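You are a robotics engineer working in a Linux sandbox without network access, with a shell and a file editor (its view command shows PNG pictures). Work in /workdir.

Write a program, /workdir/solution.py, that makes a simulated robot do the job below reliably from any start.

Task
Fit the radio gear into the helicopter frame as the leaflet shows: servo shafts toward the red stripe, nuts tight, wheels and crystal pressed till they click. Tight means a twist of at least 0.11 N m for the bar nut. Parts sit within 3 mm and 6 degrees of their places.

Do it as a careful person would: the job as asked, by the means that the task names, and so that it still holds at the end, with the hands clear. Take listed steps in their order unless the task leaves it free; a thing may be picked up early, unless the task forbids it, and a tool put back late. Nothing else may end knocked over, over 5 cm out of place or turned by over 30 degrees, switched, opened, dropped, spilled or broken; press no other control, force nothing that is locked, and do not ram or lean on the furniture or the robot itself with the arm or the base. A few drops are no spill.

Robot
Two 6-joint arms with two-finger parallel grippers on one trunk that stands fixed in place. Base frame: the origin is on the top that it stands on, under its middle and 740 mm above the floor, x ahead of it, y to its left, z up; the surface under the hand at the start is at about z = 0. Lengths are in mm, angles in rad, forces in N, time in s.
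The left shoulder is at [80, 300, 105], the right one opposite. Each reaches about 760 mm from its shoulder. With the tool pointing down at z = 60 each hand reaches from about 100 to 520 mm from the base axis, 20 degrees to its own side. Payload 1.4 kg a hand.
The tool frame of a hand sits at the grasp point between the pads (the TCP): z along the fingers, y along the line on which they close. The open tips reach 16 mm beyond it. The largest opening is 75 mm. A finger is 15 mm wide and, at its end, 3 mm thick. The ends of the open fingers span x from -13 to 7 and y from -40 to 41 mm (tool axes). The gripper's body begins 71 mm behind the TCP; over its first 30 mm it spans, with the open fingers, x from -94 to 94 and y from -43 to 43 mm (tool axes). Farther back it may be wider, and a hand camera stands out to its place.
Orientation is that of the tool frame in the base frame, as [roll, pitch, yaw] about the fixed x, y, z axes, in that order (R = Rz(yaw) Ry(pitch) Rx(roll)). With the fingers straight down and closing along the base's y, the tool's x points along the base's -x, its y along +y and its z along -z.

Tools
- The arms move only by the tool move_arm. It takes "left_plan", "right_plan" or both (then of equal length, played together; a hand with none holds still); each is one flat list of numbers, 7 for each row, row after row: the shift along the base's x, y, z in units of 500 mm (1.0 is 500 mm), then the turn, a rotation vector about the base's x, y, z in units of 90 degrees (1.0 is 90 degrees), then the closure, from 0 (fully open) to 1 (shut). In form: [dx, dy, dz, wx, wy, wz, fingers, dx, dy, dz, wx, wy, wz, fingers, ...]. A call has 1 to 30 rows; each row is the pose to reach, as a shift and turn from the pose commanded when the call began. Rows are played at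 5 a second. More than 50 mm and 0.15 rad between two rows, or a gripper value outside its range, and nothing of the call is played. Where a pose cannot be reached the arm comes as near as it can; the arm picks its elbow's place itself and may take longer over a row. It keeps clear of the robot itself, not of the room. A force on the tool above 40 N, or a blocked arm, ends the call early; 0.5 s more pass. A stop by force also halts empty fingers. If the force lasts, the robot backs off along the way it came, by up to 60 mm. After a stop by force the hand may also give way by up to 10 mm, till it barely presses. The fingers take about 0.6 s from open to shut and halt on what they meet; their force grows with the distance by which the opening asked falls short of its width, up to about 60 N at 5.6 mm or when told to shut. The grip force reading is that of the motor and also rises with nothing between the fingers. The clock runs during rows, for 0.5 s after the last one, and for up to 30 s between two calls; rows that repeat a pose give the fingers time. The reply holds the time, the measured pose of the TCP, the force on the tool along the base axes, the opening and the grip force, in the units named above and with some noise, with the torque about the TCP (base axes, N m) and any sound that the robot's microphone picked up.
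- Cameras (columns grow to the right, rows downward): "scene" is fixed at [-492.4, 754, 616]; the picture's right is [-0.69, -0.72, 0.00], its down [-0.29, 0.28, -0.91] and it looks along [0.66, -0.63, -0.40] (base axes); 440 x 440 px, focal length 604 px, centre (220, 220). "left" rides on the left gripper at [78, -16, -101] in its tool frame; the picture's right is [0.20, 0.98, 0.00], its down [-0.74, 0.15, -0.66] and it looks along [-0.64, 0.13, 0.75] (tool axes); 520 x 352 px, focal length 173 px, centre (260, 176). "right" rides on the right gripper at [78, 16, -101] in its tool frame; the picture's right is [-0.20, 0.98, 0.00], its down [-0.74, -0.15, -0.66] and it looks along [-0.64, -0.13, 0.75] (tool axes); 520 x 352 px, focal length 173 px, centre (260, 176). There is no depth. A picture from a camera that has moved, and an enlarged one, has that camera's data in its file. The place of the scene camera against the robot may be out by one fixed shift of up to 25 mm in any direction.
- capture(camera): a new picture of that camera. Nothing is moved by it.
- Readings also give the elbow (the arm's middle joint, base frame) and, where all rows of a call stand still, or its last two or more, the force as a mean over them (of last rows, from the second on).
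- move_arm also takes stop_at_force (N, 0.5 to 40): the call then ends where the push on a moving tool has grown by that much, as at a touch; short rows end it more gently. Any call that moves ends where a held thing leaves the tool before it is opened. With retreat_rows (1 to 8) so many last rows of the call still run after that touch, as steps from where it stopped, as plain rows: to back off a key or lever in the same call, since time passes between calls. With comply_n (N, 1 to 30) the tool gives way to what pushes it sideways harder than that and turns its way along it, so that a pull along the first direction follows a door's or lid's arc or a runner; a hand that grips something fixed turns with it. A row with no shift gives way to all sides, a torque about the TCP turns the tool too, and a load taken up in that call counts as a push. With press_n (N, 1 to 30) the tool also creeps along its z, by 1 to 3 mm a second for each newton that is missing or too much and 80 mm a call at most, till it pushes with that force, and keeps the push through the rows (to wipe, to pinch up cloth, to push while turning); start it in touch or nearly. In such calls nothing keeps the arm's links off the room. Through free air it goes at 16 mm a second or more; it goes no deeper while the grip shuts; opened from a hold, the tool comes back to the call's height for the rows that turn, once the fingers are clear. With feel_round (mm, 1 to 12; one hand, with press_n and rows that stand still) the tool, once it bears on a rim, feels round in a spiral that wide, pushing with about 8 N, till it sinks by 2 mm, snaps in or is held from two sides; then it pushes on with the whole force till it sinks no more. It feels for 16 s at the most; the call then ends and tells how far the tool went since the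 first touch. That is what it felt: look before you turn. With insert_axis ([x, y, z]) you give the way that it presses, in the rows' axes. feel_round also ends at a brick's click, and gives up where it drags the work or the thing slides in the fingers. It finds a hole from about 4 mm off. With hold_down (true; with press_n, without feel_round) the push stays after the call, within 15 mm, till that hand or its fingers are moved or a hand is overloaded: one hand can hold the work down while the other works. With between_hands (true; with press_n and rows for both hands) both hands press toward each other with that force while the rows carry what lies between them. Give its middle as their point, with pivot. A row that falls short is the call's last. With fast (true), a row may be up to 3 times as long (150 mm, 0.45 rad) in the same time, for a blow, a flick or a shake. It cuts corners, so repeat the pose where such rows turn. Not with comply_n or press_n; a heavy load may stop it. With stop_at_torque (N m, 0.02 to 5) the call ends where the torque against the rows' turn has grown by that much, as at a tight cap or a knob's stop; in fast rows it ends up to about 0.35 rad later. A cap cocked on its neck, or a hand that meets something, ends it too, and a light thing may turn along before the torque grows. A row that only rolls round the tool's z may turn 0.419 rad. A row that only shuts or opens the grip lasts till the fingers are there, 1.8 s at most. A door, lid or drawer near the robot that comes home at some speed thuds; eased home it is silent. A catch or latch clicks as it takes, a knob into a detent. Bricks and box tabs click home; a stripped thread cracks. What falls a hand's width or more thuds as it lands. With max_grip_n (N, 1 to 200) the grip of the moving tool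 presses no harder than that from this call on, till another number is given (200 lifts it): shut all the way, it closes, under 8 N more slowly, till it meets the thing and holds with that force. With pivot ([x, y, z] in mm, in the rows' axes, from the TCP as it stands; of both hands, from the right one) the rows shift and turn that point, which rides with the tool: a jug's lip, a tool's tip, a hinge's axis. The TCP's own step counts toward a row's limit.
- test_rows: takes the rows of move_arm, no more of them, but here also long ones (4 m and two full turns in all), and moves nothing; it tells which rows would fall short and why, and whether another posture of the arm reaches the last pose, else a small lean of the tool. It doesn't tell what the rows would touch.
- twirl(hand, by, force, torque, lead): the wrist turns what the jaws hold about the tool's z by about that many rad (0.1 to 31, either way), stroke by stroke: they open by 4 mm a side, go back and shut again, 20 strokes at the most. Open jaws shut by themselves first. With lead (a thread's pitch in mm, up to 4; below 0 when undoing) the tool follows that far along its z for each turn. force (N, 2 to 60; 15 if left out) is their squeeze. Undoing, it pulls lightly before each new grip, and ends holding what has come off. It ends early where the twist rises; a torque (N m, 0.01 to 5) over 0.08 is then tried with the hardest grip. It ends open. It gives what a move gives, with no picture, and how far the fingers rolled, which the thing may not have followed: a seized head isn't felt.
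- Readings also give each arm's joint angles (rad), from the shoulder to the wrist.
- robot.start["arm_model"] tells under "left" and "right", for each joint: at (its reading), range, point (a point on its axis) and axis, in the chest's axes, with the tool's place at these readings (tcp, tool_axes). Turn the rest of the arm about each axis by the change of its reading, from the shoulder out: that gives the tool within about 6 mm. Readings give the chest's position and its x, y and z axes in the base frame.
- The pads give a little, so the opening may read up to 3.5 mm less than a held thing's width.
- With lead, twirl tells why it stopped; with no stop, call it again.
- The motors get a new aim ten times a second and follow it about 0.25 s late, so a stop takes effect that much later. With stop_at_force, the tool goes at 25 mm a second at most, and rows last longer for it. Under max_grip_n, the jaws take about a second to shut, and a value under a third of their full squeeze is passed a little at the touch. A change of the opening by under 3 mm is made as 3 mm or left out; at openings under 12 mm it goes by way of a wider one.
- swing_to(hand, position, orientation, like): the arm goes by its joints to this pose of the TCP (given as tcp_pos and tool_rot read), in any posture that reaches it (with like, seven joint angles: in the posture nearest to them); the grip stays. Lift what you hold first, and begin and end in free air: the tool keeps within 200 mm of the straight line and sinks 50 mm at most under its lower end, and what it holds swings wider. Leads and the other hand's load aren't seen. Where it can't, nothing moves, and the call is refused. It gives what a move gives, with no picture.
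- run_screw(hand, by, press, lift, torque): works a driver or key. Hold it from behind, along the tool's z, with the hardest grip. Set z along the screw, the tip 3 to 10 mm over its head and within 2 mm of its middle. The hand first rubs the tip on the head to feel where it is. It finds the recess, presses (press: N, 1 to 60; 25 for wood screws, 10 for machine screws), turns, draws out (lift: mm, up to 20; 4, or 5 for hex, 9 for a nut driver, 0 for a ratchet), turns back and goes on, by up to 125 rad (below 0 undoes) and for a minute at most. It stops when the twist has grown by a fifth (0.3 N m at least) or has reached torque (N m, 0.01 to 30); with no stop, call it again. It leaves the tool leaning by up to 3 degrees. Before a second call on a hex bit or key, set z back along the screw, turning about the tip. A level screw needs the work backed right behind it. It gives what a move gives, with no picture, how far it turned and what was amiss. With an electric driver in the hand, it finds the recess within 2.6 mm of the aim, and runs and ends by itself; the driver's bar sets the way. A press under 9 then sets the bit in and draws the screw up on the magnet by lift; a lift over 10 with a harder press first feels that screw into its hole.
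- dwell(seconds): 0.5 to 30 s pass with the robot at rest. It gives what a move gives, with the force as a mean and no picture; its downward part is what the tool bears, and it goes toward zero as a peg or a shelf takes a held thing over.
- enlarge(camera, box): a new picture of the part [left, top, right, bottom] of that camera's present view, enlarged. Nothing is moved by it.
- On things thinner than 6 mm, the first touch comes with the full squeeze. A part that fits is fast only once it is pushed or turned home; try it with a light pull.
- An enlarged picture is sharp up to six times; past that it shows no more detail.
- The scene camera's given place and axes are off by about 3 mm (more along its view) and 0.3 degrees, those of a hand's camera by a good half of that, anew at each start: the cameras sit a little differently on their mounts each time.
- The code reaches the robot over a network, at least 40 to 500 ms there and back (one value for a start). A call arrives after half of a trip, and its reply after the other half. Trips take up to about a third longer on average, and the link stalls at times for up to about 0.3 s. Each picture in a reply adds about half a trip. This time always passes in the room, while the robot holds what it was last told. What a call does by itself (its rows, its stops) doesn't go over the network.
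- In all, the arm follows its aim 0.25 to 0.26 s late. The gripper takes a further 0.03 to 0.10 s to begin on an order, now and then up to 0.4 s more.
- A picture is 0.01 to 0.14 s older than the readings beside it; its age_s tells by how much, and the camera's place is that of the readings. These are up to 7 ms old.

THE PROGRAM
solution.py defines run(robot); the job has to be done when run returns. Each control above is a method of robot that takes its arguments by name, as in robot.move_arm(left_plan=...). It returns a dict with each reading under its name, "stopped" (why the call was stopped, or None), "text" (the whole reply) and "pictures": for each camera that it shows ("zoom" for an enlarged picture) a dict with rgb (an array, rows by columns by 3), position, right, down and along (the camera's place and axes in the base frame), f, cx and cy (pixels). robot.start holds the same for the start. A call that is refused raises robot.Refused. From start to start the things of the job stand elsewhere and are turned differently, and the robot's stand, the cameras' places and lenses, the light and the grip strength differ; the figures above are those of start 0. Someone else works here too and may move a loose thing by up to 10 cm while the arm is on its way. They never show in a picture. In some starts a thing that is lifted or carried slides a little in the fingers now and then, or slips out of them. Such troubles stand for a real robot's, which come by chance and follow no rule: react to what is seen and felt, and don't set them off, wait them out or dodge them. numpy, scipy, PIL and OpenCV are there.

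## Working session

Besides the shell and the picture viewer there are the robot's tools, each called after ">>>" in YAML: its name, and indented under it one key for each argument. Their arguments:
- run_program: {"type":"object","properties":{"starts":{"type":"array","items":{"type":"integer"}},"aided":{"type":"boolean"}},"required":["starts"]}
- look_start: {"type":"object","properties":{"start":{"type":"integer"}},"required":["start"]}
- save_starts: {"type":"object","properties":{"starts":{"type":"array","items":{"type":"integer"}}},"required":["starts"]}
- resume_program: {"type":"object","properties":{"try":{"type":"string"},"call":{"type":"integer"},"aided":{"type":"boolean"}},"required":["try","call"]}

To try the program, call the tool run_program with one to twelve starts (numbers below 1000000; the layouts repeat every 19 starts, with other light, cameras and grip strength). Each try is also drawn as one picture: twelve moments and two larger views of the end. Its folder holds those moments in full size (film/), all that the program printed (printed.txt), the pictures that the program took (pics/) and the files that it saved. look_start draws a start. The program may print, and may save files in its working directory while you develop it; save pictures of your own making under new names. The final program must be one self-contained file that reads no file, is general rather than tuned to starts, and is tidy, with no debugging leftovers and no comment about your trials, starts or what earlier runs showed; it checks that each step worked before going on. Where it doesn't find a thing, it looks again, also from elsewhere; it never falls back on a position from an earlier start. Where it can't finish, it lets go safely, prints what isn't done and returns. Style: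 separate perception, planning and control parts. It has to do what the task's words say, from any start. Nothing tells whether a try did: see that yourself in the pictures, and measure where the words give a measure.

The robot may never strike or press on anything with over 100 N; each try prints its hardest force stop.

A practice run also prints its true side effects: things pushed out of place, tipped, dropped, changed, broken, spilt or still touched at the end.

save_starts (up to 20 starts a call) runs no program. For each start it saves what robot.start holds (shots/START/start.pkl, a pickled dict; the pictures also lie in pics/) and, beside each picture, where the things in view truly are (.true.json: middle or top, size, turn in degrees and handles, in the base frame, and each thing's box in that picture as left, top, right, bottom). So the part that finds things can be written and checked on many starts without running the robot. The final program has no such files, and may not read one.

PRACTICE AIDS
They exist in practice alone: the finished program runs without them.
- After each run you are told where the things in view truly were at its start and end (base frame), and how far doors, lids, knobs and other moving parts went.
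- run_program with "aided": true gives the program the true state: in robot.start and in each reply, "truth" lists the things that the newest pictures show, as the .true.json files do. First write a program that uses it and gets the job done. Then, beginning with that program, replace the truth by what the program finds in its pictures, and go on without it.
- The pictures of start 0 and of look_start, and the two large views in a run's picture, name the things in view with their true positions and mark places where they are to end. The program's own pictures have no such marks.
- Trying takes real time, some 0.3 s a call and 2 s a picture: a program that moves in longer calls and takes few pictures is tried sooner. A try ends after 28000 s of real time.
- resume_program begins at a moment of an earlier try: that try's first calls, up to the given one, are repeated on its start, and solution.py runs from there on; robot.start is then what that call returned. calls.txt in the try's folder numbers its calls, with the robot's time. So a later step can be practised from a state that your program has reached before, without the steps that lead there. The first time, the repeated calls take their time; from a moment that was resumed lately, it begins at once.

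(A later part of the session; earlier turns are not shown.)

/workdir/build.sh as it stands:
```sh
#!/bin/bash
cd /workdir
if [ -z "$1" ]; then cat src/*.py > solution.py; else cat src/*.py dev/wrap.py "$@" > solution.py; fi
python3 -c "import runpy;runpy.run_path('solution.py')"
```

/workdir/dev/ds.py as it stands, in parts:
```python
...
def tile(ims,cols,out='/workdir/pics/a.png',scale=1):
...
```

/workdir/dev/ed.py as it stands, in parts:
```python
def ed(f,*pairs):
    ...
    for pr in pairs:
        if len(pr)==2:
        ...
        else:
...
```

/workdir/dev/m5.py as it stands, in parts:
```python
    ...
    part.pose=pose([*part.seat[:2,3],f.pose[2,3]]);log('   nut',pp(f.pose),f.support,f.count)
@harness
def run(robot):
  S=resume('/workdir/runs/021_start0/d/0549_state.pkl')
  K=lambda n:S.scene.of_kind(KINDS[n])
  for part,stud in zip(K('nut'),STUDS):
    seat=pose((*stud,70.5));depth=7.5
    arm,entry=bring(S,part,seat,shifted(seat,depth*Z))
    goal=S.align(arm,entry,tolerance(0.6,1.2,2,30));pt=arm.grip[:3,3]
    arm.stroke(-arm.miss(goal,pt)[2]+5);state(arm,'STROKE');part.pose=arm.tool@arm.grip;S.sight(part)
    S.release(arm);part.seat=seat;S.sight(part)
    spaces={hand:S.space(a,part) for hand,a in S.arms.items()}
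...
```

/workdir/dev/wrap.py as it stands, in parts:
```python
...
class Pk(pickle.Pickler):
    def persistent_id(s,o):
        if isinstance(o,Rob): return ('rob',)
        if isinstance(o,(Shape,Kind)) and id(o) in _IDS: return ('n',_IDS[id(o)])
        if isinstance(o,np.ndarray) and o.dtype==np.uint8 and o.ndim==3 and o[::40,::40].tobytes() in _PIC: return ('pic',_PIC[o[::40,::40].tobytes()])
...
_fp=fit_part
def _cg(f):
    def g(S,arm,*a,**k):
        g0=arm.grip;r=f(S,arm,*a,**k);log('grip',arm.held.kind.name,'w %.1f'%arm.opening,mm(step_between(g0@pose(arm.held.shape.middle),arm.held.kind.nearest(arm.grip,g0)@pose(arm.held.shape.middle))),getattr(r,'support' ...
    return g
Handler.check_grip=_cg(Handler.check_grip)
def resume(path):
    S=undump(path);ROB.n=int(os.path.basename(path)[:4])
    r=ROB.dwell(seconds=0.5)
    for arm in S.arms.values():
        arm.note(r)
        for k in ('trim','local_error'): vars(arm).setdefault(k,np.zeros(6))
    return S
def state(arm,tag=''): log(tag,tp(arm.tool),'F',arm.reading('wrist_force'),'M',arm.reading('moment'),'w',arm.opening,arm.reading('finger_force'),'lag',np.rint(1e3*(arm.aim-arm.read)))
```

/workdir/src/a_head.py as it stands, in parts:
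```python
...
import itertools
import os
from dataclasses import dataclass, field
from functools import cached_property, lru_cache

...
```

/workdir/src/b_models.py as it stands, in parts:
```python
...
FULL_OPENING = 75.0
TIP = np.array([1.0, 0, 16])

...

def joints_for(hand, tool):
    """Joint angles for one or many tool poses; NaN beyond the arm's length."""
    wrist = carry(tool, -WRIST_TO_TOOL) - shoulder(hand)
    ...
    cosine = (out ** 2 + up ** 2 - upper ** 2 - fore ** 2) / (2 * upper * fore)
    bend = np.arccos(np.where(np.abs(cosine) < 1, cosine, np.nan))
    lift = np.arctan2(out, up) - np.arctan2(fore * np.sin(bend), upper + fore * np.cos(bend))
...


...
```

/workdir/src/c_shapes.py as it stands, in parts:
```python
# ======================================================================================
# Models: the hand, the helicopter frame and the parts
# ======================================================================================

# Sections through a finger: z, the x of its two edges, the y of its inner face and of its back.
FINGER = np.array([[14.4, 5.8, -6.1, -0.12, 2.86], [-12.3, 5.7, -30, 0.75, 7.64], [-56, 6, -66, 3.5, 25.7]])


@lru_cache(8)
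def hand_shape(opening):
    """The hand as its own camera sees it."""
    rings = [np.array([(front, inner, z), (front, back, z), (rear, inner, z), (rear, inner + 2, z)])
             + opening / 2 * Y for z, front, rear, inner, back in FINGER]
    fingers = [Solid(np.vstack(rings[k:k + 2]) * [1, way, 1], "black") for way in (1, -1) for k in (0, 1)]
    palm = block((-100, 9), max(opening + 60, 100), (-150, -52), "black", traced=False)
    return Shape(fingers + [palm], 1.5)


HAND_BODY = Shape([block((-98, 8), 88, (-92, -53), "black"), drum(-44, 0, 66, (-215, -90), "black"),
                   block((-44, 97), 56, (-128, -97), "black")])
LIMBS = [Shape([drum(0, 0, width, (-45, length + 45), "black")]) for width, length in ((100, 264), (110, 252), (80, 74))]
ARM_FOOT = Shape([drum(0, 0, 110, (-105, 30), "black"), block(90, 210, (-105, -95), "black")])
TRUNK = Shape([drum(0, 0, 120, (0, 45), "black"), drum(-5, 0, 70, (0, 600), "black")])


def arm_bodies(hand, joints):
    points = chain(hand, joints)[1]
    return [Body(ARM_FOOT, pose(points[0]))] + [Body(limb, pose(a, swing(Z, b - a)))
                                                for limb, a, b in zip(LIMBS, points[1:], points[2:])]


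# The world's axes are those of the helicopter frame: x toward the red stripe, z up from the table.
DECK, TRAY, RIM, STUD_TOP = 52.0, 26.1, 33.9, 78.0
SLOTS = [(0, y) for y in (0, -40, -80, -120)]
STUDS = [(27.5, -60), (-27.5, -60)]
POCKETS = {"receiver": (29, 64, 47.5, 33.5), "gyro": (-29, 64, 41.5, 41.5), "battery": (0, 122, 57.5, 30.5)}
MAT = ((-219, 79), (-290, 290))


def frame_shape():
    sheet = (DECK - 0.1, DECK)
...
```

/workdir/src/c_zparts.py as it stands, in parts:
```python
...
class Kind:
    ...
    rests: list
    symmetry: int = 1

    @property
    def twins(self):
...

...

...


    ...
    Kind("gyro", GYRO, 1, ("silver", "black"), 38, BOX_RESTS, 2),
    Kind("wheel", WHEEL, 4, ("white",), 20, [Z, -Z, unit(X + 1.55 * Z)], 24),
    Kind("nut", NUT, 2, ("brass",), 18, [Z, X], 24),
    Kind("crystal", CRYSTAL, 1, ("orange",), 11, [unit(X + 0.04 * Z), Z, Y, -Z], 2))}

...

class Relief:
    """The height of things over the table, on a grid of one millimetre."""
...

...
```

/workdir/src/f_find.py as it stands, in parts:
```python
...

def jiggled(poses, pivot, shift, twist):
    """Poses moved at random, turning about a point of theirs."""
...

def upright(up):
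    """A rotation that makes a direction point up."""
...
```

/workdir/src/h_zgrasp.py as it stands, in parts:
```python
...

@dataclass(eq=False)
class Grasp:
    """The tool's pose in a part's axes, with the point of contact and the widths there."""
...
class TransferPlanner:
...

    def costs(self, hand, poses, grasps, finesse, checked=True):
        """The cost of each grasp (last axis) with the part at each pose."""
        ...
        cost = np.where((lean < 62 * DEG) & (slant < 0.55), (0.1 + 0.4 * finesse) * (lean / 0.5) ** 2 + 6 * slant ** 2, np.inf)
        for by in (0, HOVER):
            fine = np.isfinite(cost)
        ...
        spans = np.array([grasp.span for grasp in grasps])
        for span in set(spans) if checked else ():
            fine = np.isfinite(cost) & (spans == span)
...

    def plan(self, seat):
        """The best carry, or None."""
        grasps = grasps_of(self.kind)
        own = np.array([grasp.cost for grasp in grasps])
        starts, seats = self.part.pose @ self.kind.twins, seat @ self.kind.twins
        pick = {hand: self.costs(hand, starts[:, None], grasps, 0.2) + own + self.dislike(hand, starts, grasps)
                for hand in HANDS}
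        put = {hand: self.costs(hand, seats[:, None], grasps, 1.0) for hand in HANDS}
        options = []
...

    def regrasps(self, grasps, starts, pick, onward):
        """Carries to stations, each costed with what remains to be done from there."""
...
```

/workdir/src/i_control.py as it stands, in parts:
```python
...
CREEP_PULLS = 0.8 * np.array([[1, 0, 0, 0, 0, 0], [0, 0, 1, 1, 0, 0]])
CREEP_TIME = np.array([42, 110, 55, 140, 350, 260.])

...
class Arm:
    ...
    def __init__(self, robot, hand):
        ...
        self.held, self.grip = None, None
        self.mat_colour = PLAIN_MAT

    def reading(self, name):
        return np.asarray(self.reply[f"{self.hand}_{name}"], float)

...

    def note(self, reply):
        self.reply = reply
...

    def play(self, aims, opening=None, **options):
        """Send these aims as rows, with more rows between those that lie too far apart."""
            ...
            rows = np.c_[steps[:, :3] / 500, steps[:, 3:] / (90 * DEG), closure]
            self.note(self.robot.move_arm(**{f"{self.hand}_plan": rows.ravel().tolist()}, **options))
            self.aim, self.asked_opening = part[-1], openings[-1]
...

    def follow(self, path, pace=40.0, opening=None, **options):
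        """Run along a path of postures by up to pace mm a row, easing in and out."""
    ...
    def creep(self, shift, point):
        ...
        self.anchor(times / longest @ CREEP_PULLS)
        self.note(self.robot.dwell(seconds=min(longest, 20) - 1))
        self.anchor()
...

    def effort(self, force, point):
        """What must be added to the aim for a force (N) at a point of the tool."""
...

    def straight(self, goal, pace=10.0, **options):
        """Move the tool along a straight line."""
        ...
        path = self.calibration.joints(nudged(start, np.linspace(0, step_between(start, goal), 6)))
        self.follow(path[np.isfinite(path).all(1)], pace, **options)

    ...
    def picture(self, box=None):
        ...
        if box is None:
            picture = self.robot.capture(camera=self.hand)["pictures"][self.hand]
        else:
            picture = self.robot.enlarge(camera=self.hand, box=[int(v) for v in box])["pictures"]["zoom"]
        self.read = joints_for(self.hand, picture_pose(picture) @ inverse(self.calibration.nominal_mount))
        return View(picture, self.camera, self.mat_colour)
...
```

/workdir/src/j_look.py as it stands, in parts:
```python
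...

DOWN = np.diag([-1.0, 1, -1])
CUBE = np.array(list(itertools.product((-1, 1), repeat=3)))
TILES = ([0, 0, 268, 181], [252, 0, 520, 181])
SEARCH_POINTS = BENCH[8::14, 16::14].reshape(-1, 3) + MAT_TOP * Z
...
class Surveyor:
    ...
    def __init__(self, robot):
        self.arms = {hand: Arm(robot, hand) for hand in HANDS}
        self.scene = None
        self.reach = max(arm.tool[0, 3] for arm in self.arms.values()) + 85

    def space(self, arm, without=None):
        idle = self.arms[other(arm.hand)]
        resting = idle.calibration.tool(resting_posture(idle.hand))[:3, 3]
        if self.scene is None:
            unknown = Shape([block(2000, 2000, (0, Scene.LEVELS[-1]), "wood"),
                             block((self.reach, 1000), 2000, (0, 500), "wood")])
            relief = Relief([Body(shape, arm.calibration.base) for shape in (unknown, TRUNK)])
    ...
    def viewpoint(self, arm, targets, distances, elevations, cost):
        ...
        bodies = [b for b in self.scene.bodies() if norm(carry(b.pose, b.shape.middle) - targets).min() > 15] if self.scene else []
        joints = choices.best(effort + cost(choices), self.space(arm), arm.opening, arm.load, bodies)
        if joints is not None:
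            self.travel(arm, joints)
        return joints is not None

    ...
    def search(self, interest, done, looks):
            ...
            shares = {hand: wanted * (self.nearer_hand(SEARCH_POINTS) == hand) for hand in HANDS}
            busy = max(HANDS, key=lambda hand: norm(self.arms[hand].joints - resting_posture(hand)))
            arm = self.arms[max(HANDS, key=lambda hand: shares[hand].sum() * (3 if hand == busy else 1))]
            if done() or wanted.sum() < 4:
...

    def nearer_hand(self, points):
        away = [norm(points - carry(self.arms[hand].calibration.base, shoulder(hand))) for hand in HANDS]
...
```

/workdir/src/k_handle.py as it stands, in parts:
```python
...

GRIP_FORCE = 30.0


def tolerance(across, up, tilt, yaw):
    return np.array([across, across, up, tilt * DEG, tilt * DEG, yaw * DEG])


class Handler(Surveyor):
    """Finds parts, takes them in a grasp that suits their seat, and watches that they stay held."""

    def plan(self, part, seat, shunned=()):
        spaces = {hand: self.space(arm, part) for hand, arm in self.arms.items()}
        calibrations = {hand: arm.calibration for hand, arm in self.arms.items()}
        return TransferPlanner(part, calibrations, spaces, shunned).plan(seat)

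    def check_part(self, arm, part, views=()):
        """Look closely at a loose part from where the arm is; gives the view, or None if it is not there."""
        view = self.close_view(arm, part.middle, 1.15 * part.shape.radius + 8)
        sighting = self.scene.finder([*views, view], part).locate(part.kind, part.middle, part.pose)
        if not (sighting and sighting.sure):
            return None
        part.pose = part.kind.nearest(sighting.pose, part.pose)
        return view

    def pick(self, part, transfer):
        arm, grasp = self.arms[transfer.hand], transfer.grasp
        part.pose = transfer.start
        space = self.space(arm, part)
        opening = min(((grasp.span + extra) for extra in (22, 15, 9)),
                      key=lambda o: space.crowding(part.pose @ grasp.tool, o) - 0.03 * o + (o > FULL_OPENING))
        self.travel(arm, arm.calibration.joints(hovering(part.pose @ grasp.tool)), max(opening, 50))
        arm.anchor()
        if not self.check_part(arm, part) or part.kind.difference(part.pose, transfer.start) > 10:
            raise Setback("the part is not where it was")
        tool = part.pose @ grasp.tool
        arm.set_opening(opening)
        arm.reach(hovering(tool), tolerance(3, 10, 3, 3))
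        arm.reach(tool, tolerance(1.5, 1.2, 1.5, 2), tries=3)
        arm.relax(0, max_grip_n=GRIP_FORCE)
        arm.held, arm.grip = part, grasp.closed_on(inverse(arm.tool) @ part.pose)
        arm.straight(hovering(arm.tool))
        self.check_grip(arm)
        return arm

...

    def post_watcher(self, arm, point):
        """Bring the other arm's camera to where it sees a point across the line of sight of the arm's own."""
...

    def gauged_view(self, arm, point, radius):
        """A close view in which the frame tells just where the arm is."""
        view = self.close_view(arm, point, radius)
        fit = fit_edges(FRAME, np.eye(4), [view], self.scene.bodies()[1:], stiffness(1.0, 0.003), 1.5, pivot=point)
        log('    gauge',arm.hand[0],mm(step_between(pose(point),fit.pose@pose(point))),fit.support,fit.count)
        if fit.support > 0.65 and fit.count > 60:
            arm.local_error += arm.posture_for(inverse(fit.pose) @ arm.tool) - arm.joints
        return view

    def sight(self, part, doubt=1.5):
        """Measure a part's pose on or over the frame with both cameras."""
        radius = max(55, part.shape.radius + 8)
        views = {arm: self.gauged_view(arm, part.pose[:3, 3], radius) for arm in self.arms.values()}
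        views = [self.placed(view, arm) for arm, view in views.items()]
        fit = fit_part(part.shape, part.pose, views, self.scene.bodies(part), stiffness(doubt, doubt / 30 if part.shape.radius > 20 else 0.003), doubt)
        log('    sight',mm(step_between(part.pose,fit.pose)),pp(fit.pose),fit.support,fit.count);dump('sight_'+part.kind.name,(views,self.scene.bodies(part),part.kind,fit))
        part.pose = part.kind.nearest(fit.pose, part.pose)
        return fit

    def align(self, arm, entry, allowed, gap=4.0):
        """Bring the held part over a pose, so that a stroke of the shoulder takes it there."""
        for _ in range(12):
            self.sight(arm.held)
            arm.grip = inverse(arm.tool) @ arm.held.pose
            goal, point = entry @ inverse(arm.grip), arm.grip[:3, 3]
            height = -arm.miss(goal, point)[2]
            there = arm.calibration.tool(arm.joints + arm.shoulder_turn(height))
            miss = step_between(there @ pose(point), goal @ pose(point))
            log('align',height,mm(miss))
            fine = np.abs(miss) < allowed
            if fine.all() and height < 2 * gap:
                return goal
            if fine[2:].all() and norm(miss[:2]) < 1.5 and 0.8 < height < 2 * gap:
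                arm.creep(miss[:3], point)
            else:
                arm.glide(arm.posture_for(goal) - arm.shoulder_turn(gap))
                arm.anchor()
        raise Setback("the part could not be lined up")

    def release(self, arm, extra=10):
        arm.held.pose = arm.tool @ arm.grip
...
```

```bash
cd /workdir
python3 - <<'EOF'
import sys;sys.path.insert(0,'dev')
from ed import ed
ed('i_control',
('''        self.mat_colour = PLAIN_MAT

''','''        self.mat_colour = PLAIN_MAT
        self.clicked = False

'''),
('    def note(self, reply):','    def play(','''    def call(self, control, **arguments):
        try:
            return getattr(self.robot, control)(**arguments)
        except self.robot.Refused as refusal:
            raise Setback(str(refusal)) from refusal

    def note(self, reply):
        """Take in the readings after a move."""
        self.reply = reply
        self.read = joints_for(self.hand, self.read_pose, stretch=True)
        self.clicked |= bool(re.search("heard:.*(snap|click)", reply["text"]))
        if reply["stopped"]:
            self.aim = self.read.copy()
            raise Setback(reply["stopped"])

    def wait(self, seconds=0.5):
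        self.note(self.call("dwell", seconds=seconds))

'''),
('''            self.note(self.robot.move_arm(''','''    def follow(''','''            reply = self.call("move_arm", **{f"{self.hand}_plan": rows.ravel().tolist()}, **options)
            self.aim, self.asked_opening = part[-1], openings[-1]
            self.note(reply)

    def anchor(self, pull=0.0):
        """Aim the motors outright at where the joints are, since errors add up from call to call."""
        aim = self.aim_for(self.joints, pull)
        tool = tool_pose(self.hand, aim)
        try:
            reply = self.call("swing_to", hand=self.hand, position=tool[:3, 3].tolist(),
                              orientation=Rotation.from_matrix(tool[:3, :3]).as_euler("xyz").tolist())
        except Setback:
            self.play([aim], comply_n=30)
        else:
            self.aim = aim
            self.note(reply)

'''),
('self.note(self.robot.dwell(seconds=min(longest, 20) - 1))','self.wait(min(longest, 20) - 1)'),
('    def straight(self','''    def press(self, point):
        """Push down with a point of the tool, harder and harder till something clicks."""
        for force in PRESS_FORCES:
            done = self.clicked
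            aim = self.aim_for(self.joints, SHOULDER_JOINT) + self.effort(-force * Z, point)
            self.play([*np.linspace(self.aim, aim, 5)[1:], aim, aim])
            if done:
                break
        self.play(np.linspace(self.aim, self.aim_for(self.joints, 0), 5)[1:])

    def sweep(self, tools, push=0.0):
        """Run through closely spaced poses, leading each joint by its friction and pushing down a little."""
        path = np.array([self.posture_for(tool) for tool in tools])
        ways = np.tanh(np.gradient(path, axis=0) / 0.002)
        self.play([self.aim_for(joints, way) + self.effort(-push * Z, TIP, joints) for joints, way in zip(path, ways)])

    def twist(self, axis_point):
        """The torque (N m) that the readings show against a clockwise turn about an upright axis."""
        lever = (self.tool[:3, 3] - axis_point) @ self.calibration.base[:3, :3] / 1000
        return (self.reading("moment") + np.cross(lever, self.reading("wrist_force")))[2]

    def straight(self'''),
('    def effort(self, force, point):','    def press(','''    def effort(self, force, point, joints=None):
        """What must be added to the aim for a force (N) at a point of the tool."""
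        joints = self.joints if joints is None else joints
        place = carry(self.calibration.tool(joints), point)
        return force @ self.calibration.jacobian(joints, place)[:3] / 1000 / JOINT_STIFFNESS

'''),
('''        self.follow(path[np.isfinite(path).all(1)], pace, **options)''','''        self.follow(np.vstack([self.joints, path[np.isfinite(path).all(1)]]), pace, **options)'''),
('self.robot.capture(camera=self.hand)["pictures"][self.hand]\n        else','self.call("capture", camera=self.hand)["pictures"][self.hand]\n        else'),
('self.robot.enlarge(camera=self.hand, box','self.call("enlarge", camera=self.hand, box'),
('inverse(self.calibration.nominal_mount))','inverse(self.calibration.nominal_mount), stretch=True)'),
('CREEP_TIME =','PRESS_FORCES = (5, 10, 15, 20, 25, 29, 33)\nCREEP_TIME ='),
)
ed('a_head',('import os\n','import os\nimport re\n'))
ed('b_models',('''def joints_for(hand, tool):
    """Joint angles for one or many tool poses; NaN beyond the arm's length."""''','''def joints_for(hand, tool, stretch=False):
    """Joint angles for one or many tool poses; beyond the arm's length NaN, or the stretched arm's."""'''),
('cosine, np.nan))','cosine, np.sign(cosine) if stretch else np.nan))'))
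ed('c_zparts',('''@dataclass(eq=False)
class Part(Body):''','class Relief','''def tolerance(across, up, tilt, yaw):
    return np.array([across, across, up, tilt * DEG, tilt * DEG, yaw * DEG])


@dataclass(eq=False)
class Seat:
    """A part's place: how far it slides in, how well it must be lined up, and how far it first stands proud."""
    kind: Kind
    pose: np.ndarray
    depth: float
    allowed: np.ndarray
    proud: float = 0.0

    def holds(self, frame, proud=0.0):
        """Whether a part at this pose is in the seat, or at most so much above it."""
        step = step_between(self.kind.nearest(self.pose, frame), frame)
        return norm(step[:2]) < 2.2 and -2 < step[2] < 1.5 + proud and norm(step[3:]) < (9 if proud else 5) * DEG


# In the leaflet's order.  The crystal's place is in the receiver.
CRYSTAL_SOCKET = pose(10 * Z)
THREAD_PITCH = 0.8
SEATS = [
    *(Seat(KINDS["servo"], pose((x, y, 26)), 26, tolerance(0.35, 1.2, 1, 0.6)) for x, y in SLOTS),
    *(Seat(KINDS["bar"], pose((x, y, 54.5)), 23.5, tolerance(0.5, 1.2, 1, 0.5)) for x, y in STUDS),
    *(Seat(KINDS["nut"], pose((x, y, 70.3)), 7.7, tolerance(0.6, 1.2, 3, 30), 5) for x, y in STUDS),
    *(Seat(KINDS["wheel"], pose((x + SHAFT, y, 65.5)), 4.5, tolerance(0.5, 1.2, 2, 30), 1.5) for x, y in SLOTS),
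    *(Seat(KINDS[name], pose((x, y, TRAY)), RIM - TRAY, tolerance(0.4, 1.2, 1.2, 0.7))
      for name, (x, y, _, _) in POCKETS.items()),
    Seat(KINDS["crystal"], pose((*POCKETS["receiver"][:2], TRAY)) @ CRYSTAL_SOCKET, 12, tolerance(0.35, 1.2, 2, 2), 7)]


@dataclass(eq=False)
class Part(Body):
    """A part that has been seen; seat is where it has been fitted."""
    kind: Kind = None
    seat: Seat = None

    @property
    def middle(self):
        return carry(self.pose, self.shape.middle)


'''))
ed('h_zgrasp',
('''    def plan(self, seat):
        """The best carry, or None."""
        grasps = grasps_of(self.kind)
''','''    def plan(self, seat, holder=None, grip=None):
        """The best carry, or None; holder is the hand that has the part in this grip already."""
        grasps = grasps_of(self.kind) if holder is None else np.append(grasps_of(self.kind), grip)
'''),
('''        pick = {hand: self.costs(hand, starts[:, None], grasps, 0.2) + own + self.dislike(hand, starts, grasps)
                for hand in HANDS}
''','''        if holder is None:
            pick = {hand: self.costs(hand, starts[:, None], grasps, 0.2) + own + self.dislike(hand, starts, grasps)
                    for hand in HANDS}
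        else:
            pick = {hand: np.where((grasps == grip) & (hand == holder), 0, np.inf)[None] for hand in HANDS}
'''))
open('src/h_zgrasp.py','a').write('''def stances(calibrations, spaces, point, pinch, opening, least_lean=0):
    """A hand, and the longest clockwise run of its poses that keep a point of the tool on a point."""
    headings = turn(np.arange(0, -720, -6)[:, None] * DEG * Z)
    options = []
    for hand, lean in itertools.product(HANDS, range(least_lean, 41, 5)):
        tools = pose(point, headings @ turn(-lean * DEG * Y) @ DOWN) @ pose(-pinch)
        fine = spaces[hand].crowding(tools, opening) < 3
        for rise in (0, 12):
            joints = calibrations[hand].joints(shifted(tools, rise * Z))
            fine &= (strain(joints) < 0.3) & (joints[:, 2] > 0.8)
        run = max(np.split(np.arange(len(fine)), np.flatnonzero(~fine)), key=len)[1:]
        options.append((min(6 * len(run), 160) - 2 * lean - 100 * (len(run) < 8), hand, tools[run[:30]]))
    return max(options, key=lambda option: option[0])[1:]


''')
ed('j_look',('DOWN = np.diag([-1.0, 1, -1])\nCUBE = np.array(list(itertools.product((-1, 1), repeat=3)))\n',''))
ed('b_models',('TIP = np','DOWN = np.diag([-1.0, 1, -1])\nPAD = np.array([0, 0, 11.0])\nTIP = np'))
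ed('f_find',('def jiggled(','def upright','''def jiggled(poses, pivot, shift, twist, axes=np.eye(3)):
    """Poses moved at random along some axes, turning about a point of theirs."""
    steps = RANDOM.normal(size=(len(poses), 2, 3)) * [shift, twist] * RANDOM.uniform(0.3, 1.3, (len(poses), 1, 1))
    return nudged(poses @ pose(pivot), (steps @ axes[:3, :3].T).reshape(-1, 6)) @ pose(-pivot)


'''),
('''@dataclass
class Sighting''','''def track(part, views, others, prior, tool=None):
    """Fit a part near where it is believed to be; if that fits badly, seek it farther off.

    A part in a tool's fingers can only slide and turn between the pads.
    """
    shape = part.shape
    pivot = shape.middle if tool is None else carry(inverse(part.pose) @ tool, PAD)
    best = fit_part(shape, part.pose, views, others, prior, 1.5, pivot)
    if best.support > 0.76:
        return best
    if tool is None:
        shift, twist, axes = np.full(3, 5.0), np.full(3, 0.2), np.eye(3)
    else:
        shift, twist, axes = np.array([5, 0.3, 5]), np.array([0.01, 0.25, 0.01]), tool
    evidence = [Evidence(view, others) for view in views]

    def vary(poses, scale):
        return jiggled(poses, pivot, shift * scale, twist * scale, axes)

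    guesses, _ = climb(vary(np.tile(part.pose, (200, 1, 1)), 1),
                       lambda poses: sum(seen.gain(shape, poses) for seen in evidence), vary)
    fits = [fit_part(shape, guess, views, others, stiffness(shift / 2, twist / 2, axes), 2, pivot) for guess in guesses[:6:2]]
    return max([best, *fits], key=lambda fit: fit.support + 0.06 * (fit is best) - (fit.count < best.count / 2))


@dataclass
class Sighting'''))
EOF
tail -c 300 src/h_zgrasp.py | head -3; grep -n "def stances" -B4 src/h_zgrasp.py | cut -c1-80
```

```text
= (strain(joints) < 0.3) & (joints[:, 2] > 0.8)
        run = max(np.split(np.arange(len(fine)), np.flatnonzero(~fine)), key=len)[1:]
        options.append((min(6 * len(run), 160) - 2 * lean - 100 * (len(run) < 8), hand, tools[run[:30]]))
204-        lowest = (tipped[..., 2, :3] @ shape.corners.T).min(-1) + tipped[...
205-        return shifted(tipped, (floor - lowest)[..., None] * Z), (tilts[:, N
206-
207-
208:def stances(calibrations, spaces, point, pinch, opening, least_lean=0):
```

```bash
cd /workdir && python3 - <<'EOF'
import sys;sys.path.insert(0,'dev')
from ed import ed
ed('h_zgrasp',('def costs(self, hand, poses, grasps, finesse, checked=True):','def costs(self, hand, poses, grasps, finesse, hover=HOVER):'),
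('for by in (0, HOVER):','for by in (0, hover):'),(' if checked else ()',''),
('def plan(self, seat, holder=None, grip=None):','def plan(self, seat, hover, holder=None, grip=None):'),
('grasps, 1.0) for hand','grasps, 1.0, hover) for hand'))
ed('k_handle',('GRIP_FORCE = 30.0','    def check_part','''GRIP_FORCE = 30.0
ENTRY_HOVER = 16.0


def on_frame(part):
    return ((part.middle > FRAME.low + 14 * Z) & (part.middle < FRAME.high + 100 * Z)).all()


class Handler(Surveyor):
    """Takes parts in a grasp that suits their seat, watches that they stay held, and sets them in."""

    def surroundings(self, part):
        """Each hand's calibration, and its room for working on a part."""
        return ({hand: arm.calibration for hand, arm in self.arms.items()},
                {hand: self.space(arm, part) for hand, arm in self.arms.items()})

    def plan(self, part, seat, shunned):
        return TransferPlanner(part, *self.surroundings(part), shunned).plan(seat.pose, seat.depth + ENTRY_HOVER)

    def replan(self, arm, seat):
        """A carry for the part as it really sits in the fingers."""
        grasp = Grasp(inverse(arm.grip), carry(inverse(arm.grip), PAD), arm.opening, arm.opening, 0.0)
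        planner = TransferPlanner(arm.held, *self.surroundings(arm.held))
        transfer = planner.plan(shifted(seat.pose, 2 * Z), seat.depth + ENTRY_HOVER, arm.hand, grasp)
        if transfer is None:
            raise Setback("the part cannot be set down as it is held")
        transfer.end = shifted(transfer.end, -2 * Z * transfer.final)
        return transfer

    def deliver(self, part, seat, transfer):
        """Carry a part to its seat, or to where it can be taken anew."""
        arm = self.arms[transfer.hand]
        self.pick(arm, part, transfer)
        for moved in range(4):
            if part.kind.difference(arm.grip, inverse(transfer.grasp.tool)) > 4:
                transfer = self.replan(arm, seat)
            elif moved:
                break
            above = shifted(transfer.end, (seat.depth + ENTRY_HOVER if transfer.final else HOVER) * Z)
            self.travel(arm, arm.posture_for(above @ inverse(arm.grip)))
            arm.anchor()
            self.check_grip(arm)
        if transfer.final:
            self.insert(arm, seat, transfer.end)
        else:
            self.set_down(arm, transfer.end)

'''),
('    def pick(self','    def post_watcher','''    def pick(self, arm, part, transfer):
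        grasp, space = transfer.grasp, self.space(arm, part)
        part.pose = transfer.start
        opening = min(((grasp.span + extra) for extra in (22, 15, 9)),
                      key=lambda o: space.crowding(part.pose @ grasp.tool, o) - 0.03 * o + (o > FULL_OPENING))
        self.travel(arm, arm.posture_for(hovering(part.pose @ grasp.tool)), max(opening, 50))
        arm.anchor()
        if on_frame(part):
            self.post_watcher(arm, part.middle)
        if not (self.measure(part).support > 0.6 if on_frame(part) else self.check_part(arm, part)):
            self.lose(part)
            raise Setback("the part is gone")
        tool = part.pose @ grasp.tool
        if part.kind.difference(part.pose, transfer.start) > 10 or np.isinf(space.crowding(hovering(tool, 2), grasp.span + 6)):
            raise Setback("the part is not where it was")
        arm.set_opening(opening)
        arm.reach(hovering(tool), tolerance(3, 10, 3, 3))
        arm.reach(tool, tolerance(1.5, 1.2, 1.5, 2), tries=3)
        arm.relax(0, max_grip_n=GRIP_FORCE)
        arm.set_opening(0)
        if not -4 < arm.opening - grasp.width < 4:
            raise Setback("the fingers missed the part")
        arm.held, arm.grip = part, grasp.closed_on(inverse(arm.tool) @ part.pose)
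        arm.straight(hovering(arm.tool))
        self.check_grip(arm)

    def doubt_about(self, part, arm=None):
        """The prior for measuring a part; the fingers tell more of a small part's tilt than pictures do."""
        if arm is None or part.shape.radius > 20:
            return stiffness(1.5, 0.05 if part.shape is not NUT else 0.01)
        return stiffness(1.5, [0.003, 0.02 if part.shape is not NUT else 0.004, 0.003], arm.tool)

    def check_grip(self, arm):
        """See how the held part sits in the fingers."""
        part = arm.held
        view = self.close_view(arm, carry(arm.tool @ arm.grip, part.shape.middle), part.shape.radius + 8)
        prior = stiffness([1.5, 0.3, 1.5], [0.01, 0.06 if part.shape is not NUT else 0.01, 0.01], arm.tool)
        fit = track(part, [view], self.scene.bodies(part), prior, arm.tool)
        if arm.opening < 2 or fit.support < 0.5:
            raise Setback("the part is not properly held")
        arm.grip = part.kind.nearest(inverse(arm.tool) @ fit.pose, arm.grip)

'''),
('    def gauged_view(','','''    def gauged_view(self, arm, point, radius):
        """A close view in which the frame tells just where the arm is, and whether it did tell."""
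        view = self.close_view(arm, point, radius)
        for slack in (1.5, 4):
            fit = fit_edges(FRAME, np.eye(4), [view], self.scene.bodies()[1:], stiffness(slack / 1.5, slack / 500), slack, pivot=point)
            if fit.support > 0.58 + slack / 30 and fit.count > 60:
                arm.local_error += arm.posture_for(inverse(fit.pose) @ arm.tool) - arm.joints
                return view, True
        return view, False

    def measure(self, part, arms=None, prior=None):
        """Measure a part's pose on or over the frame, with both cameras unless others are named."""
        arms = arms or list(self.arms.values())
        holder = next((arm for arm in arms if arm.held is part), None)
        if holder:
            part.pose = holder.tool @ holder.grip
        views, gauged = zip(*(self.gauged_view(arm, part.pose[:3, 3], max(55, part.shape.radius + 8)) for arm in arms))
        self.misgauged = 0 if any(gauged) else self.misgauged + 1
        if self.misgauged > 1:
            raise Setback("the frame is not where it was")
        views = [self.placed(view, arm) for arm, view in zip(arms, views)]
        prior = self.doubt_about(part, holder) if prior is None else prior
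        fit = track(part, views, self.scene.bodies(part), prior, holder and holder.tool)
        part.pose = part.kind.nearest(fit.pose, part.pose)
        if holder:
            holder.grip = inverse(holder.tool) @ part.pose
        return fit

    def align(self, arm, entry, allowed, gap=4.0):
        """Bring the held part over a pose, so that a stroke of the shoulder takes it there; gives that stroke."""
        for attempt in range(16):
            if self.measure(arm.held).support < 0.45:
                raise Setback("the part is out of sight")
            goal, point = entry @ inverse(arm.grip), arm.grip[:3, 3]
            height = -arm.miss(goal, point)[2]
            there = arm.calibration.tool(arm.joints + arm.shoulder_turn(height))
            miss = step_between(there @ pose(point), goal @ pose(point))
            fine = np.abs(miss) < allowed * max(1, attempt / 7)
            if fine.all() and height < 2 * gap:
                return height
            if fine[2:].all() and norm(miss[:2]) < 1.5 and 0.8 < height < 2 * gap:
                arm.creep(miss[:3], point)
            else:
                arm.glide(arm.posture_for(goal) - arm.shoulder_turn(gap))
                arm.anchor()
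        raise Setback("the part could not be lined up")

    def insert(self, arm, seat, end):
        """Line the held part up, slide it home, press it if it is to click, and let go."""
        part, entry = arm.held, shifted(end, seat.depth * Z)
        self.post_watcher(arm, entry[:3, 3])
        for _ in range(4):
            height = self.align(arm, entry, seat.allowed)
            arm.clicked = False
            arm.stroke(height + 5)
            self.measure(part)
            if part.pose[2, 3] < entry[2, 3] - 1.6:
                break
            arm.stroke(-5)
            arm.anchor()
        else:
            raise Setback("the part does not go in")
        rest = part.pose[2, 3] - end[2, 3] - seat.proud
        if rest > 1:
            arm.straight(shifted(end, seat.proud * Z) @ inverse(arm.grip), 3, comply_n=30)
        if part.kind.clicks:
            arm.press(arm.grip[:3, 3])
        part.fast = arm.clicked
        self.release(arm)
        if self.measure(part).support < 0.5:
            self.lose(part)

    def set_down(self, arm, station):
        part, goal = arm.held, station @ inverse(arm.grip)
        arm.reach(shifted(goal, 5 * Z), tolerance(4, 2.5, 1.5, 5))
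        arm.stroke(2 - arm.miss(goal, PAD)[2])
        arm.grip = inverse(arm.tool) @ self.scene.relief(part).settle(part.shape, arm.tool @ arm.grip)
        self.release(arm)
        arm.relax(max(arm.opening, 50))
        if not self.check_part(arm, part):
            self.lose(part)

    def release(self, arm, extra=10):
        arm.held.pose = arm.tool @ arm.grip
        arm.held = None
        arm.relax(arm.opening + extra)
        arm.straight(hovering(arm.tool))


'''))
ed('c_zparts',('    symmetry: int = 1\n','    symmetry: int = 1\n    clicks: bool = False\n'),
('unit(X + 1.55 * Z)], 24)','unit(X + 1.55 * Z)], 24, clicks=True)'),('Z, Y, -Z], 2))}','Z, Y, -Z], 2, clicks=True))}'),
('    seat: Seat = None\n','    seat: Seat = None\n    fast: bool = False\n'),
('seat is where it has been fitted."""','seat is where it has been fitted, fast whether it has clicked or is tight."""'))
ed('j_look',('        self.scene = None\n','        self.scene = None\n        self.lost = []\n        self.misgauged = 0\n'),
('    def nearer_hand','''    def lose(self, part):
        self.scene.parts = self.scene.others(part)
        self.lost.append(part)

    def seek(self, kind, near=None):
        """Search for one more part of a kind: round a point, or else everywhere."""
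        known = self.scene.of_kind(kind)

        def found():
            return any(part not in known for part in self.scene.of_kind(kind))

        if near is None:
            self.search(np.full(len(SEARCH_POINTS), 2.0), found, 12)
        else:
            self.search(4 * np.exp(-(norm((SEARCH_POINTS - near)[:, :2]) / 130) ** 2), found, 5)

    def nearer_hand'''))
open('src/l_job.py','w').write('''# ======================================================================================
# The job: the leaflet's steps
# ======================================================================================

ATTEMPTS = 12
TIGHT = 0.2  # N m beyond the joints' friction; the task asks for 0.11
NUT_OPENING = 30.0
FINGER_CORNER = np.array([5, 0, 16.0])


class Fitter(Handler):
    """Fills the seats one by one, makes each part fast and checks it."""

    def work(self):
        self.begin()
        for _ in range(len(SEATS) + 6):
            if not self.open_seats():
                return
            seat = self.open_seats()[0]
            self.install(seat)
            if all(later.kind is not seat.kind for later in self.open_seats()):
                self.review(seat.kind)

    def open_seats(self):
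        filled = [part.seat for part in self.scene.parts] if self.scene else []
        return [seat for seat in SEATS if seat not in filled]

    def loose(self, kind):
        return [part for part in self.scene.of_kind(kind) if part.seat is None]

    def install(self, seat):
        shunned, troubled = [], False
        for _ in range(ATTEMPTS):
            try:
                if troubled:
                    self.recover()
                troubled = False
                self.find_lost(seat)
                if not self.occupant(seat):
                    self.supply(seat, shunned)
                part = self.occupant(seat)
                if part and self.secure(part, seat):
                    part.seat = seat
                    return
            except Setback:
                troubled = True
        raise Setback(f"a {seat.kind.name} could not be fitted")

    def occupant(self, seat):
        return next((part for part in self.loose(seat.kind) if seat.holds(part.pose, seat.proud)), None)

    def supply(self, seat, shunned):
        """Make the best carry toward a seat; a part that lies on the frame goes first."""
        parts = self.loose(seat.kind)
        parts = [part for part in parts if on_frame(part)] or parts
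        options = [(part, self.plan(part, seat, shunned)) for part in parts]
        options = [option for option in options if option[1]]
        if not options:
            return self.seek(seat.kind)
        part, transfer = min(options, key=lambda option: option[1].cost)
        shunned.append((transfer.hand, transfer.start @ transfer.grasp.tool))
        self.deliver(part, seat, transfer)

    def recover(self):
        """After a setback: get the hands empty and up, and find the frame anew if it has moved."""
        for arm in self.arms.values():
            arm.anchor()
            if arm.held:
                self.unload(arm)
            if self.space(arm).headroom(arm.tool, arm.opening) < 40:
                arm.relax(arm.opening + 10)
                arm.straight(hovering(arm.tool, 40))
        if self.misgauged > 1:
            self.misgauged = 0
            for arm in self.arms.values():
                arm.calibration.sightings.clear()
                self.find_frame(arm)
                self.gauge(arm)

    def unload(self, arm):
        """Put aside what a hand still holds, or note that it has slipped out."""
        part = arm.held
        arm.set_opening(0)
        part.pose = arm.tool @ arm.grip
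        if arm.opening > 3:
            arm.straight(shifted(arm.tool, np.clip(20 - self.space(arm).headroom(arm.tool, arm.opening, arm.load), 1, 40) * Z), 5)
            station = TransferPlanner(part, *self.surroundings(part)).anywhere(arm.hand, arm.grip, arm.opening)
            if station is not None:
                self.travel(arm, arm.posture_for(shifted(station, HOVER * Z) @ inverse(arm.grip)))
                return self.set_down(arm, station)
            self.set_down(arm, self.scene.relief(part).settle(part.shape, part.pose))
        else:
            arm.held = None
            self.lose(part)

    def find_lost(self, seat):
        """Look for parts that have slipped or been moved: in the seat, and round where they were."""
        while self.lost:
            part = self.lost.pop()
            last = part.middle
            if norm((last - seat.pose[:3, 3])[:2]) < 15:
                part.pose = shifted(seat.pose, seat.proud * Z)
                if self.inspect(part).support > 0.7 and seat.holds(part.pose, seat.proud):
                    self.scene.parts.append(part)
                    continue
            self.seek(part.kind, last)

    def inspect(self, part, prior=None):
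        """Go and measure a part on the frame with one camera."""
        arm = self.busy_arm()
        top = part.middle * [1, 1, 0] + carry(part.pose, part.shape.corners)[:, 2].max() * Z
        if not self.viewpoint(arm, top, (170, 240), (42, 62), lambda choices: 0):
            raise Setback("there is no place to look from")
        return self.measure(part, [arm], prior)

    def review(self, kind):
        """Before the next step, see that what is not yet held down is still in its place."""
        names = {"servo": ["servo"], "bar": ["bar"], "crystal": list(POCKETS)}.get(kind.name, [])
        for part in [part for part in self.scene.parts if part.kind.name in names]:
            seat, before = part.seat, part.pose
            for _ in range(3):
                part.pose = before
                seen = self.inspect(part).support > 0.55
                if seen and seat.holds(part.pose):
                    break
            else:
                part.seat = None
                if not seen:
                    self.lose(part)

    def secure(self, part, seat):
        """Make a part that sits in its place fast; gives whether it is."""
        if part.shape is NUT:
            self.screw_down(part, seat)
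        elif part.kind.clicks and not part.fast:
            self.push_home(part)
        else:
            return seat.holds(part.pose)
        self.inspect(part, stiffness([0.2, 0.2, 2], 0.01))
        return part.fast and seat.holds(part.pose)

    def take_stance(self, part, point, pinch, opening, least_lean=0):
        """Bring a hand over a point of a part; gives the arm and the run of poses that it has there."""
        hand, tools = stances(*self.surroundings(part), point, pinch, opening, least_lean)
        if len(tools) < 2:
            raise Setback("there is no room for the hand")
        arm = self.arms[hand]
        self.travel(arm, arm.posture_for(tools[len(tools) // 2]) - 0.06 * SHOULDER_JOINT, NUT_OPENING)
        arm.anchor()
        self.gauged_view(arm, point, 55)
        return arm, tools

    def push_home(self, part):
        """Press on a part's top with the shut fingers."""
        arm, tools = self.take_stance(part, carry(part.pose, part.shape.high * Z), FINGER_CORNER, 0, 10)
        tool = tools[len(tools) // 2]
        arm.set_opening(0)
        arm.reach(shifted(tool, 4 * Z), tolerance(1.2, 2, 3, 10), FINGER_CORNER)
        arm.clicked = False
        arm.stroke(1 - arm.miss(tool, FINGER_CORNER)[2])
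        arm.press(FINGER_CORNER)
        part.fast = True
        arm.straight(hovering(arm.tool))
        arm.set_opening(FULL_OPENING)

    def screw_down(self, nut, seat):
        """Run a nut down its stud in a light grip, then tighten it in a hard one."""
        axis = seat.pose[:3, 3]
        arm, tools = self.take_stance(nut, axis + 7 * Z, PAD, NUT_OPENING)
        middle = len(tools) // 2
        lead = THREAD_PITCH * norm(step_between(tools[0], tools[1])[3:]) * (len(tools) - 1) / (2 * np.pi)
        height = max(nut.pose[2, 3] - axis[2], 0)
        arm.reach(shifted(tools[middle], height * Z), tolerance(2, 1.5, 2, 5))
        arm.sweep(shifted(tools[middle::-1], height * Z))
        friction = np.array([twist for _, twist in self.felt_turn(arm, shifted(tools, height * Z), axis)])
        friction = np.polyval(np.polyfit(range(len(friction)), friction, 2), range(len(friction)))
        reached = len(tools) - 1
        for height in np.arange(height, -2.5, -lead):
            stroke = shifted(tools, max(height, 0) * Z)
            arm.sweep(stroke[reached::-1])
            arm.anchor()
            arm.reach(stroke[0], tolerance(3, 2.2, 2, 5), tries=2)
            arm.relax(0, max_grip_n=14 if height > 0.8 + lead else 60)
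            if height > 0.8 + lead:
                arm.sweep(stroke, push=1.0)
            else:
                for (reached, twist), idle in zip(self.felt_turn(arm, stroke, axis), friction):
                    nut.fast = twist - idle > TIGHT
                    if nut.fast:
                        break
            arm.relax(NUT_OPENING)
            arm.anchor()
            nut.pose = shifted(seat.pose, max(height - lead, 0) * Z)
            if nut.fast:
                break
        arm.follow(np.array([arm.joints, arm.joints - 0.08 * SHOULDER_JOINT]), 10)

    def felt_turn(self, arm, tools, axis):
        """Turn a little at a time; yields how far the turn has got and the twist that is read there."""
        for index in range(2, len(tools), 2):
            arm.sweep(tools[index - 2:index + 1])
            first = arm.twist(axis)
            arm.wait()
            yield index, (first + arm.twist(axis)) / 2

    def stand_back(self):
        """Let go of anything held and bring both hands clear."""
        for step in (self.recover, *(partial(self.rest, arm) for arm in self.arms.values())):
            try:
                step()
            except Setback as setback:
                print(f"While standing back: {setback}.")


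def run(robot):
    fitter = Fitter(robot)
    try:
        fitter.work()
    except Setback as setback:
        print(f"Stopped: {setback}.")
    fitter.stand_back()
    names = [seat.kind.name for seat in fitter.open_seats()]
    print("Not fitted: " + ", ".join(names) + "." if names else "All parts are fitted.")
''')
ed('a_head',('cached_property, lru_cache','cached_property, lru_cache, partial'))
ed('j_look',('''        idle = self.arms[other(arm.hand)]
        if np.abs(idle.joints - resting_posture(idle.hand)).max() > 0.25:
            self.cross(idle, resting_posture(idle.hand))
        self.cross(arm, joints, opening)
''','''        self.rest(self.arms[other(arm.hand)])
        self.cross(arm, joints, opening)

    def rest(self, arm):
        if np.abs(arm.joints - resting_posture(arm.hand)).max() > 0.25:
            self.cross(arm, resting_posture(arm.hand))

    def busy_arm(self):
        return max(self.arms.values(), key=lambda arm: norm(arm.joints - resting_posture(arm.hand)))
'''),
('''            busy = max(HANDS, key=lambda hand: norm(self.arms[hand].joints - resting_posture(hand)))
''','''            busy = self.busy_arm().hand
'''),
('            self.travel(arm, joints)\n','            self.travel(arm, joints, FULL_OPENING)\n'),('self.space(arm), arm.opening, arm.load, bodies)','self.space(arm), FULL_OPENING, arm.load, bodies)'))
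ed('h_zgrasp',('    def regrasps(','''    def anywhere(self, hand, grip, opening):
        """A pose on a free spot for a part that is held anyhow, as nearly upright as it is; or None."""
        shape, grasp = self.kind.shape, Grasp(inverse(grip), None, opening, opening, 0.0)
        up = max(self.kind.rests, key=lambda rest: self.part.pose[2, :3] @ rest)
        level = swing(self.part.pose[:3, :3] @ up, Z) @ self.part.pose[:3, :3]
        poses = np.array([pose(spot, turn(yaw * Z) @ level) @ pose(-shape.middle)
                          for spot in self.free_spots() for yaw in np.arange(12) * np.pi / 6]).reshape(-1, 4, 4)
        for height in (0, 4, 10) if len(poses) else ():
            raised = shifted(self.relief.settle(shape, poses), height * Z)
            cost = self.costs(hand, raised[:, None], [grasp], 0.2)[:, 0] + raised[:, 2, 3] / 2
            if np.isfinite(cost.min()):
                return raised[cost.argmin()]
        return None

    def regrasps('''))
ed('dev/wrap.py',("_IDS={","_NAMED.update({'S%d'%i:k for i,k in enumerate(SEATS)})\n_IDS={"),("(Shape,Kind))","(Shape,Kind,Seat))"),
("def _cg(f):","def resume",'''def _cg(f):
    def g(S,arm,*a,**k):
        g0=arm.grip;f(S,arm,*a,**k);log('grip',arm.held.kind.name,'w %.1f'%arm.opening,mm(step_between(g0@pose(arm.held.shape.middle),arm.held.kind.nearest(arm.grip,g0)@pose(arm.held.shape.middle))).round(1))
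    return g
Handler.check_grip=_cg(Handler.check_grip)
def _tr(r,part,views,others,prior,tool=None):
    log('    track',part.kind.name,len(views),pp(r.pose),r.support,r.count,'moved',part.kind.difference(r.pose,part.pose));dump('sight_'+part.kind.name,(views,others,part.kind,(part.pose,prior,tool),r))
spy(None,'track',_tr)
def _fe(r,shape,*a,pivot=None,**k):
    if shape is FRAME and pivot is not None: log('    gauge',mm(step_between(pose(pivot),r.pose@pose(pivot))),r.support,r.count)
spy(None,'fit_edges',_fe)
def _sb(s,*a): Exception.__init__(s,*a);log('SETBACK',*a,[f.name for f in traceback.extract_stack()[-5:-1]])
Setback.__init__=_sb
def before(cls,name,pre):
    f=getattr(cls,name)
    def g(*a,**k):
        pre(*a,**k);return f(*a,**k)
    setattr(cls,name,g)
before(Arm,'creep',lambda a,s,p:log('   creep',s))
spy(Arm,'stroke',lambda r,a,d:state(a,'  stroke %.1f'%d))
spy(Arm,'twist',lambda r,a,p:log('    twist',r))
spy(Arm,'press',lambda r,a,p:log('pressed',a.clicked))
spy(Handler,'align',lambda r,*a:log('aligned',r))
spy(Fitter,'install',lambda r,S,seat:(log('INSTALLED',seat.kind.name,[pp(p.pose) for p in S.scene.parts if p.seat is seat]),dump('state',S)))
spy(Fitter,'begin',lambda r,S:(log('BEGUN missing',[k.name for k in S.scene.missing()]),dump('state',S)))
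spy(None,'stances',lambda r,*a:log('stance',r[0],len(r[1]),len(r[1]) and tp(r[1][0])))
for _n in 'recover unload seek review push_home screw_down set_down lose release inspect'.split(): before(Fitter,_n,lambda S,*a,_n=_n,**k:log('*',_n))
'''))
open('dev/m6.py','w').write('''run=harness(run)
''')
open('dev/m7.py','w').write('''@harness
def run(robot):
    S=resume('/workdir/runs/021_start0/d/0549_state.pkl');S.__class__=Fitter;S.lost=[];S.misgauged=0
    for p in S.scene.parts:
        if p.seat is not None: p.seat=min(SEATS,key=lambda s:norm(s.pose[:3,3]-p.seat[:3,3]))
    for k in (15,7,8): S.install(SEATS[k])
    seat=SEATS[7];nut=[p for p in S.scene.parts if p.seat is seat][0]
    global TIGHT
    TIGHT=1.5;S.screw_down(nut,seat)
''')
ed('dev/wrap.py',("        arm.note(r)\n","        arm.clicked=False;arm.note(r)\n"))
EOF
./build.sh dev/m7.py
```

```text
(no output)
```

>>> resume_program:
  try: "021_start0"
  call: 549

```text
start 0: the program ran to its end; ended at 1551 s after 130 calls; force stops 0; side effects: none; picture: runs/026_start0/film.png
truly, at the start (base frame, mm): servo middle [410.0, -132.0, 34.0], turned -90.0 degrees; servo middle [437.0, -197.0, 34.0], turned -63.0 degrees; servo middle [309.0, -137.0, 34.0], turned -57.0 degrees; servo middle [320.0, -192.0, 34.0], turned -90.0 degrees; clamp bar middle [255.0, 63.0, 20.0], turned -90.0 degrees; clamp bar middle [163.0, 70.0, 20.0], turned 92.0 degrees; flight battery middle [235.0, 282.0, 27.0], turned -23.0 degrees; silver gyro middle [410.0, 278.0, 29.0], turned -90.0 degrees; red receiver middle [301.0, 262.0, 23.0], turned 167.0 degrees; bar nut middle [255.0, -57.0, 18.0], turned -90.0 degrees; bar nut middle [201.0, -104.0, 18.0], turned 119.0 degrees; servo wheel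 middle [250.0, -112.0, 17.0], turned -90.0 degrees; servo wheel middle [250.0, -167.0, 17.0], turned -90.0 degrees; servo wheel middle [148.0, -126.0, 5.0], turned 153.0 degrees; servo wheel middle [105.0, -38.0, 5.0], turned 30.0 degrees; receiver crystal middle [376.0, 237.0, 15.0], turned -108.0 degrees
truly, at the end (base frame, mm): servo middle [380.0, -12.0, 48.0], turned -90.0 degrees; servo middle [380.0, 29.0, 48.0], turned -90.0 degrees; servo middle [380.0, 68.0, 48.0], turned -91.0 degrees; servo middle [315.0, -159.0, 22.0], turned 2.0 degrees; clamp bar middle [408.0, 9.0, 63.0], turned -90.0 degrees; clamp bar middle [353.0, 8.0, 63.0], turned 90.0 degrees; flight battery middle [309.0, 257.0, 27.0], turned -42.0 degrees; silver gyro middle [351.0, 132.0, 43.0], turned -90.0 degrees; red receiver middle [408.0, 132.0, 37.0], turned -90.0 degrees; bar nut middle [255.0, -57.0, 18.0], turned -90.0 degrees; bar nut middle [201.0, -104.0, 18.0], turned 119.0 degrees; servo wheel middle [250.0, -112.0, 17.0], turned -90.0 degrees; servo wheel middle [250.0, -167.0, 17.0], turned -90.0 degrees; servo wheel middle [148.0, -126.0, 5.0], turned 153.0 degrees; servo wheel middle [105.0, -38.0, 5.0], turned 30.0 degrees; receiver crystal middle [408.0, 132.0, 54.0], turned -90.0 degrees
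): S.install(SEATS[k])
                       ~~~~~~~~~^^^^^^^^^^
  File "solution.py", line 2581, in g
    r=f(*a,**k);after(r,*a,**k);return r
  File "solution.py", line 2360, in install
    raise Setback(f"a {seat.kind.name} could not be fitted")
<run_path>.Setback: a crystal could not be fitted
```

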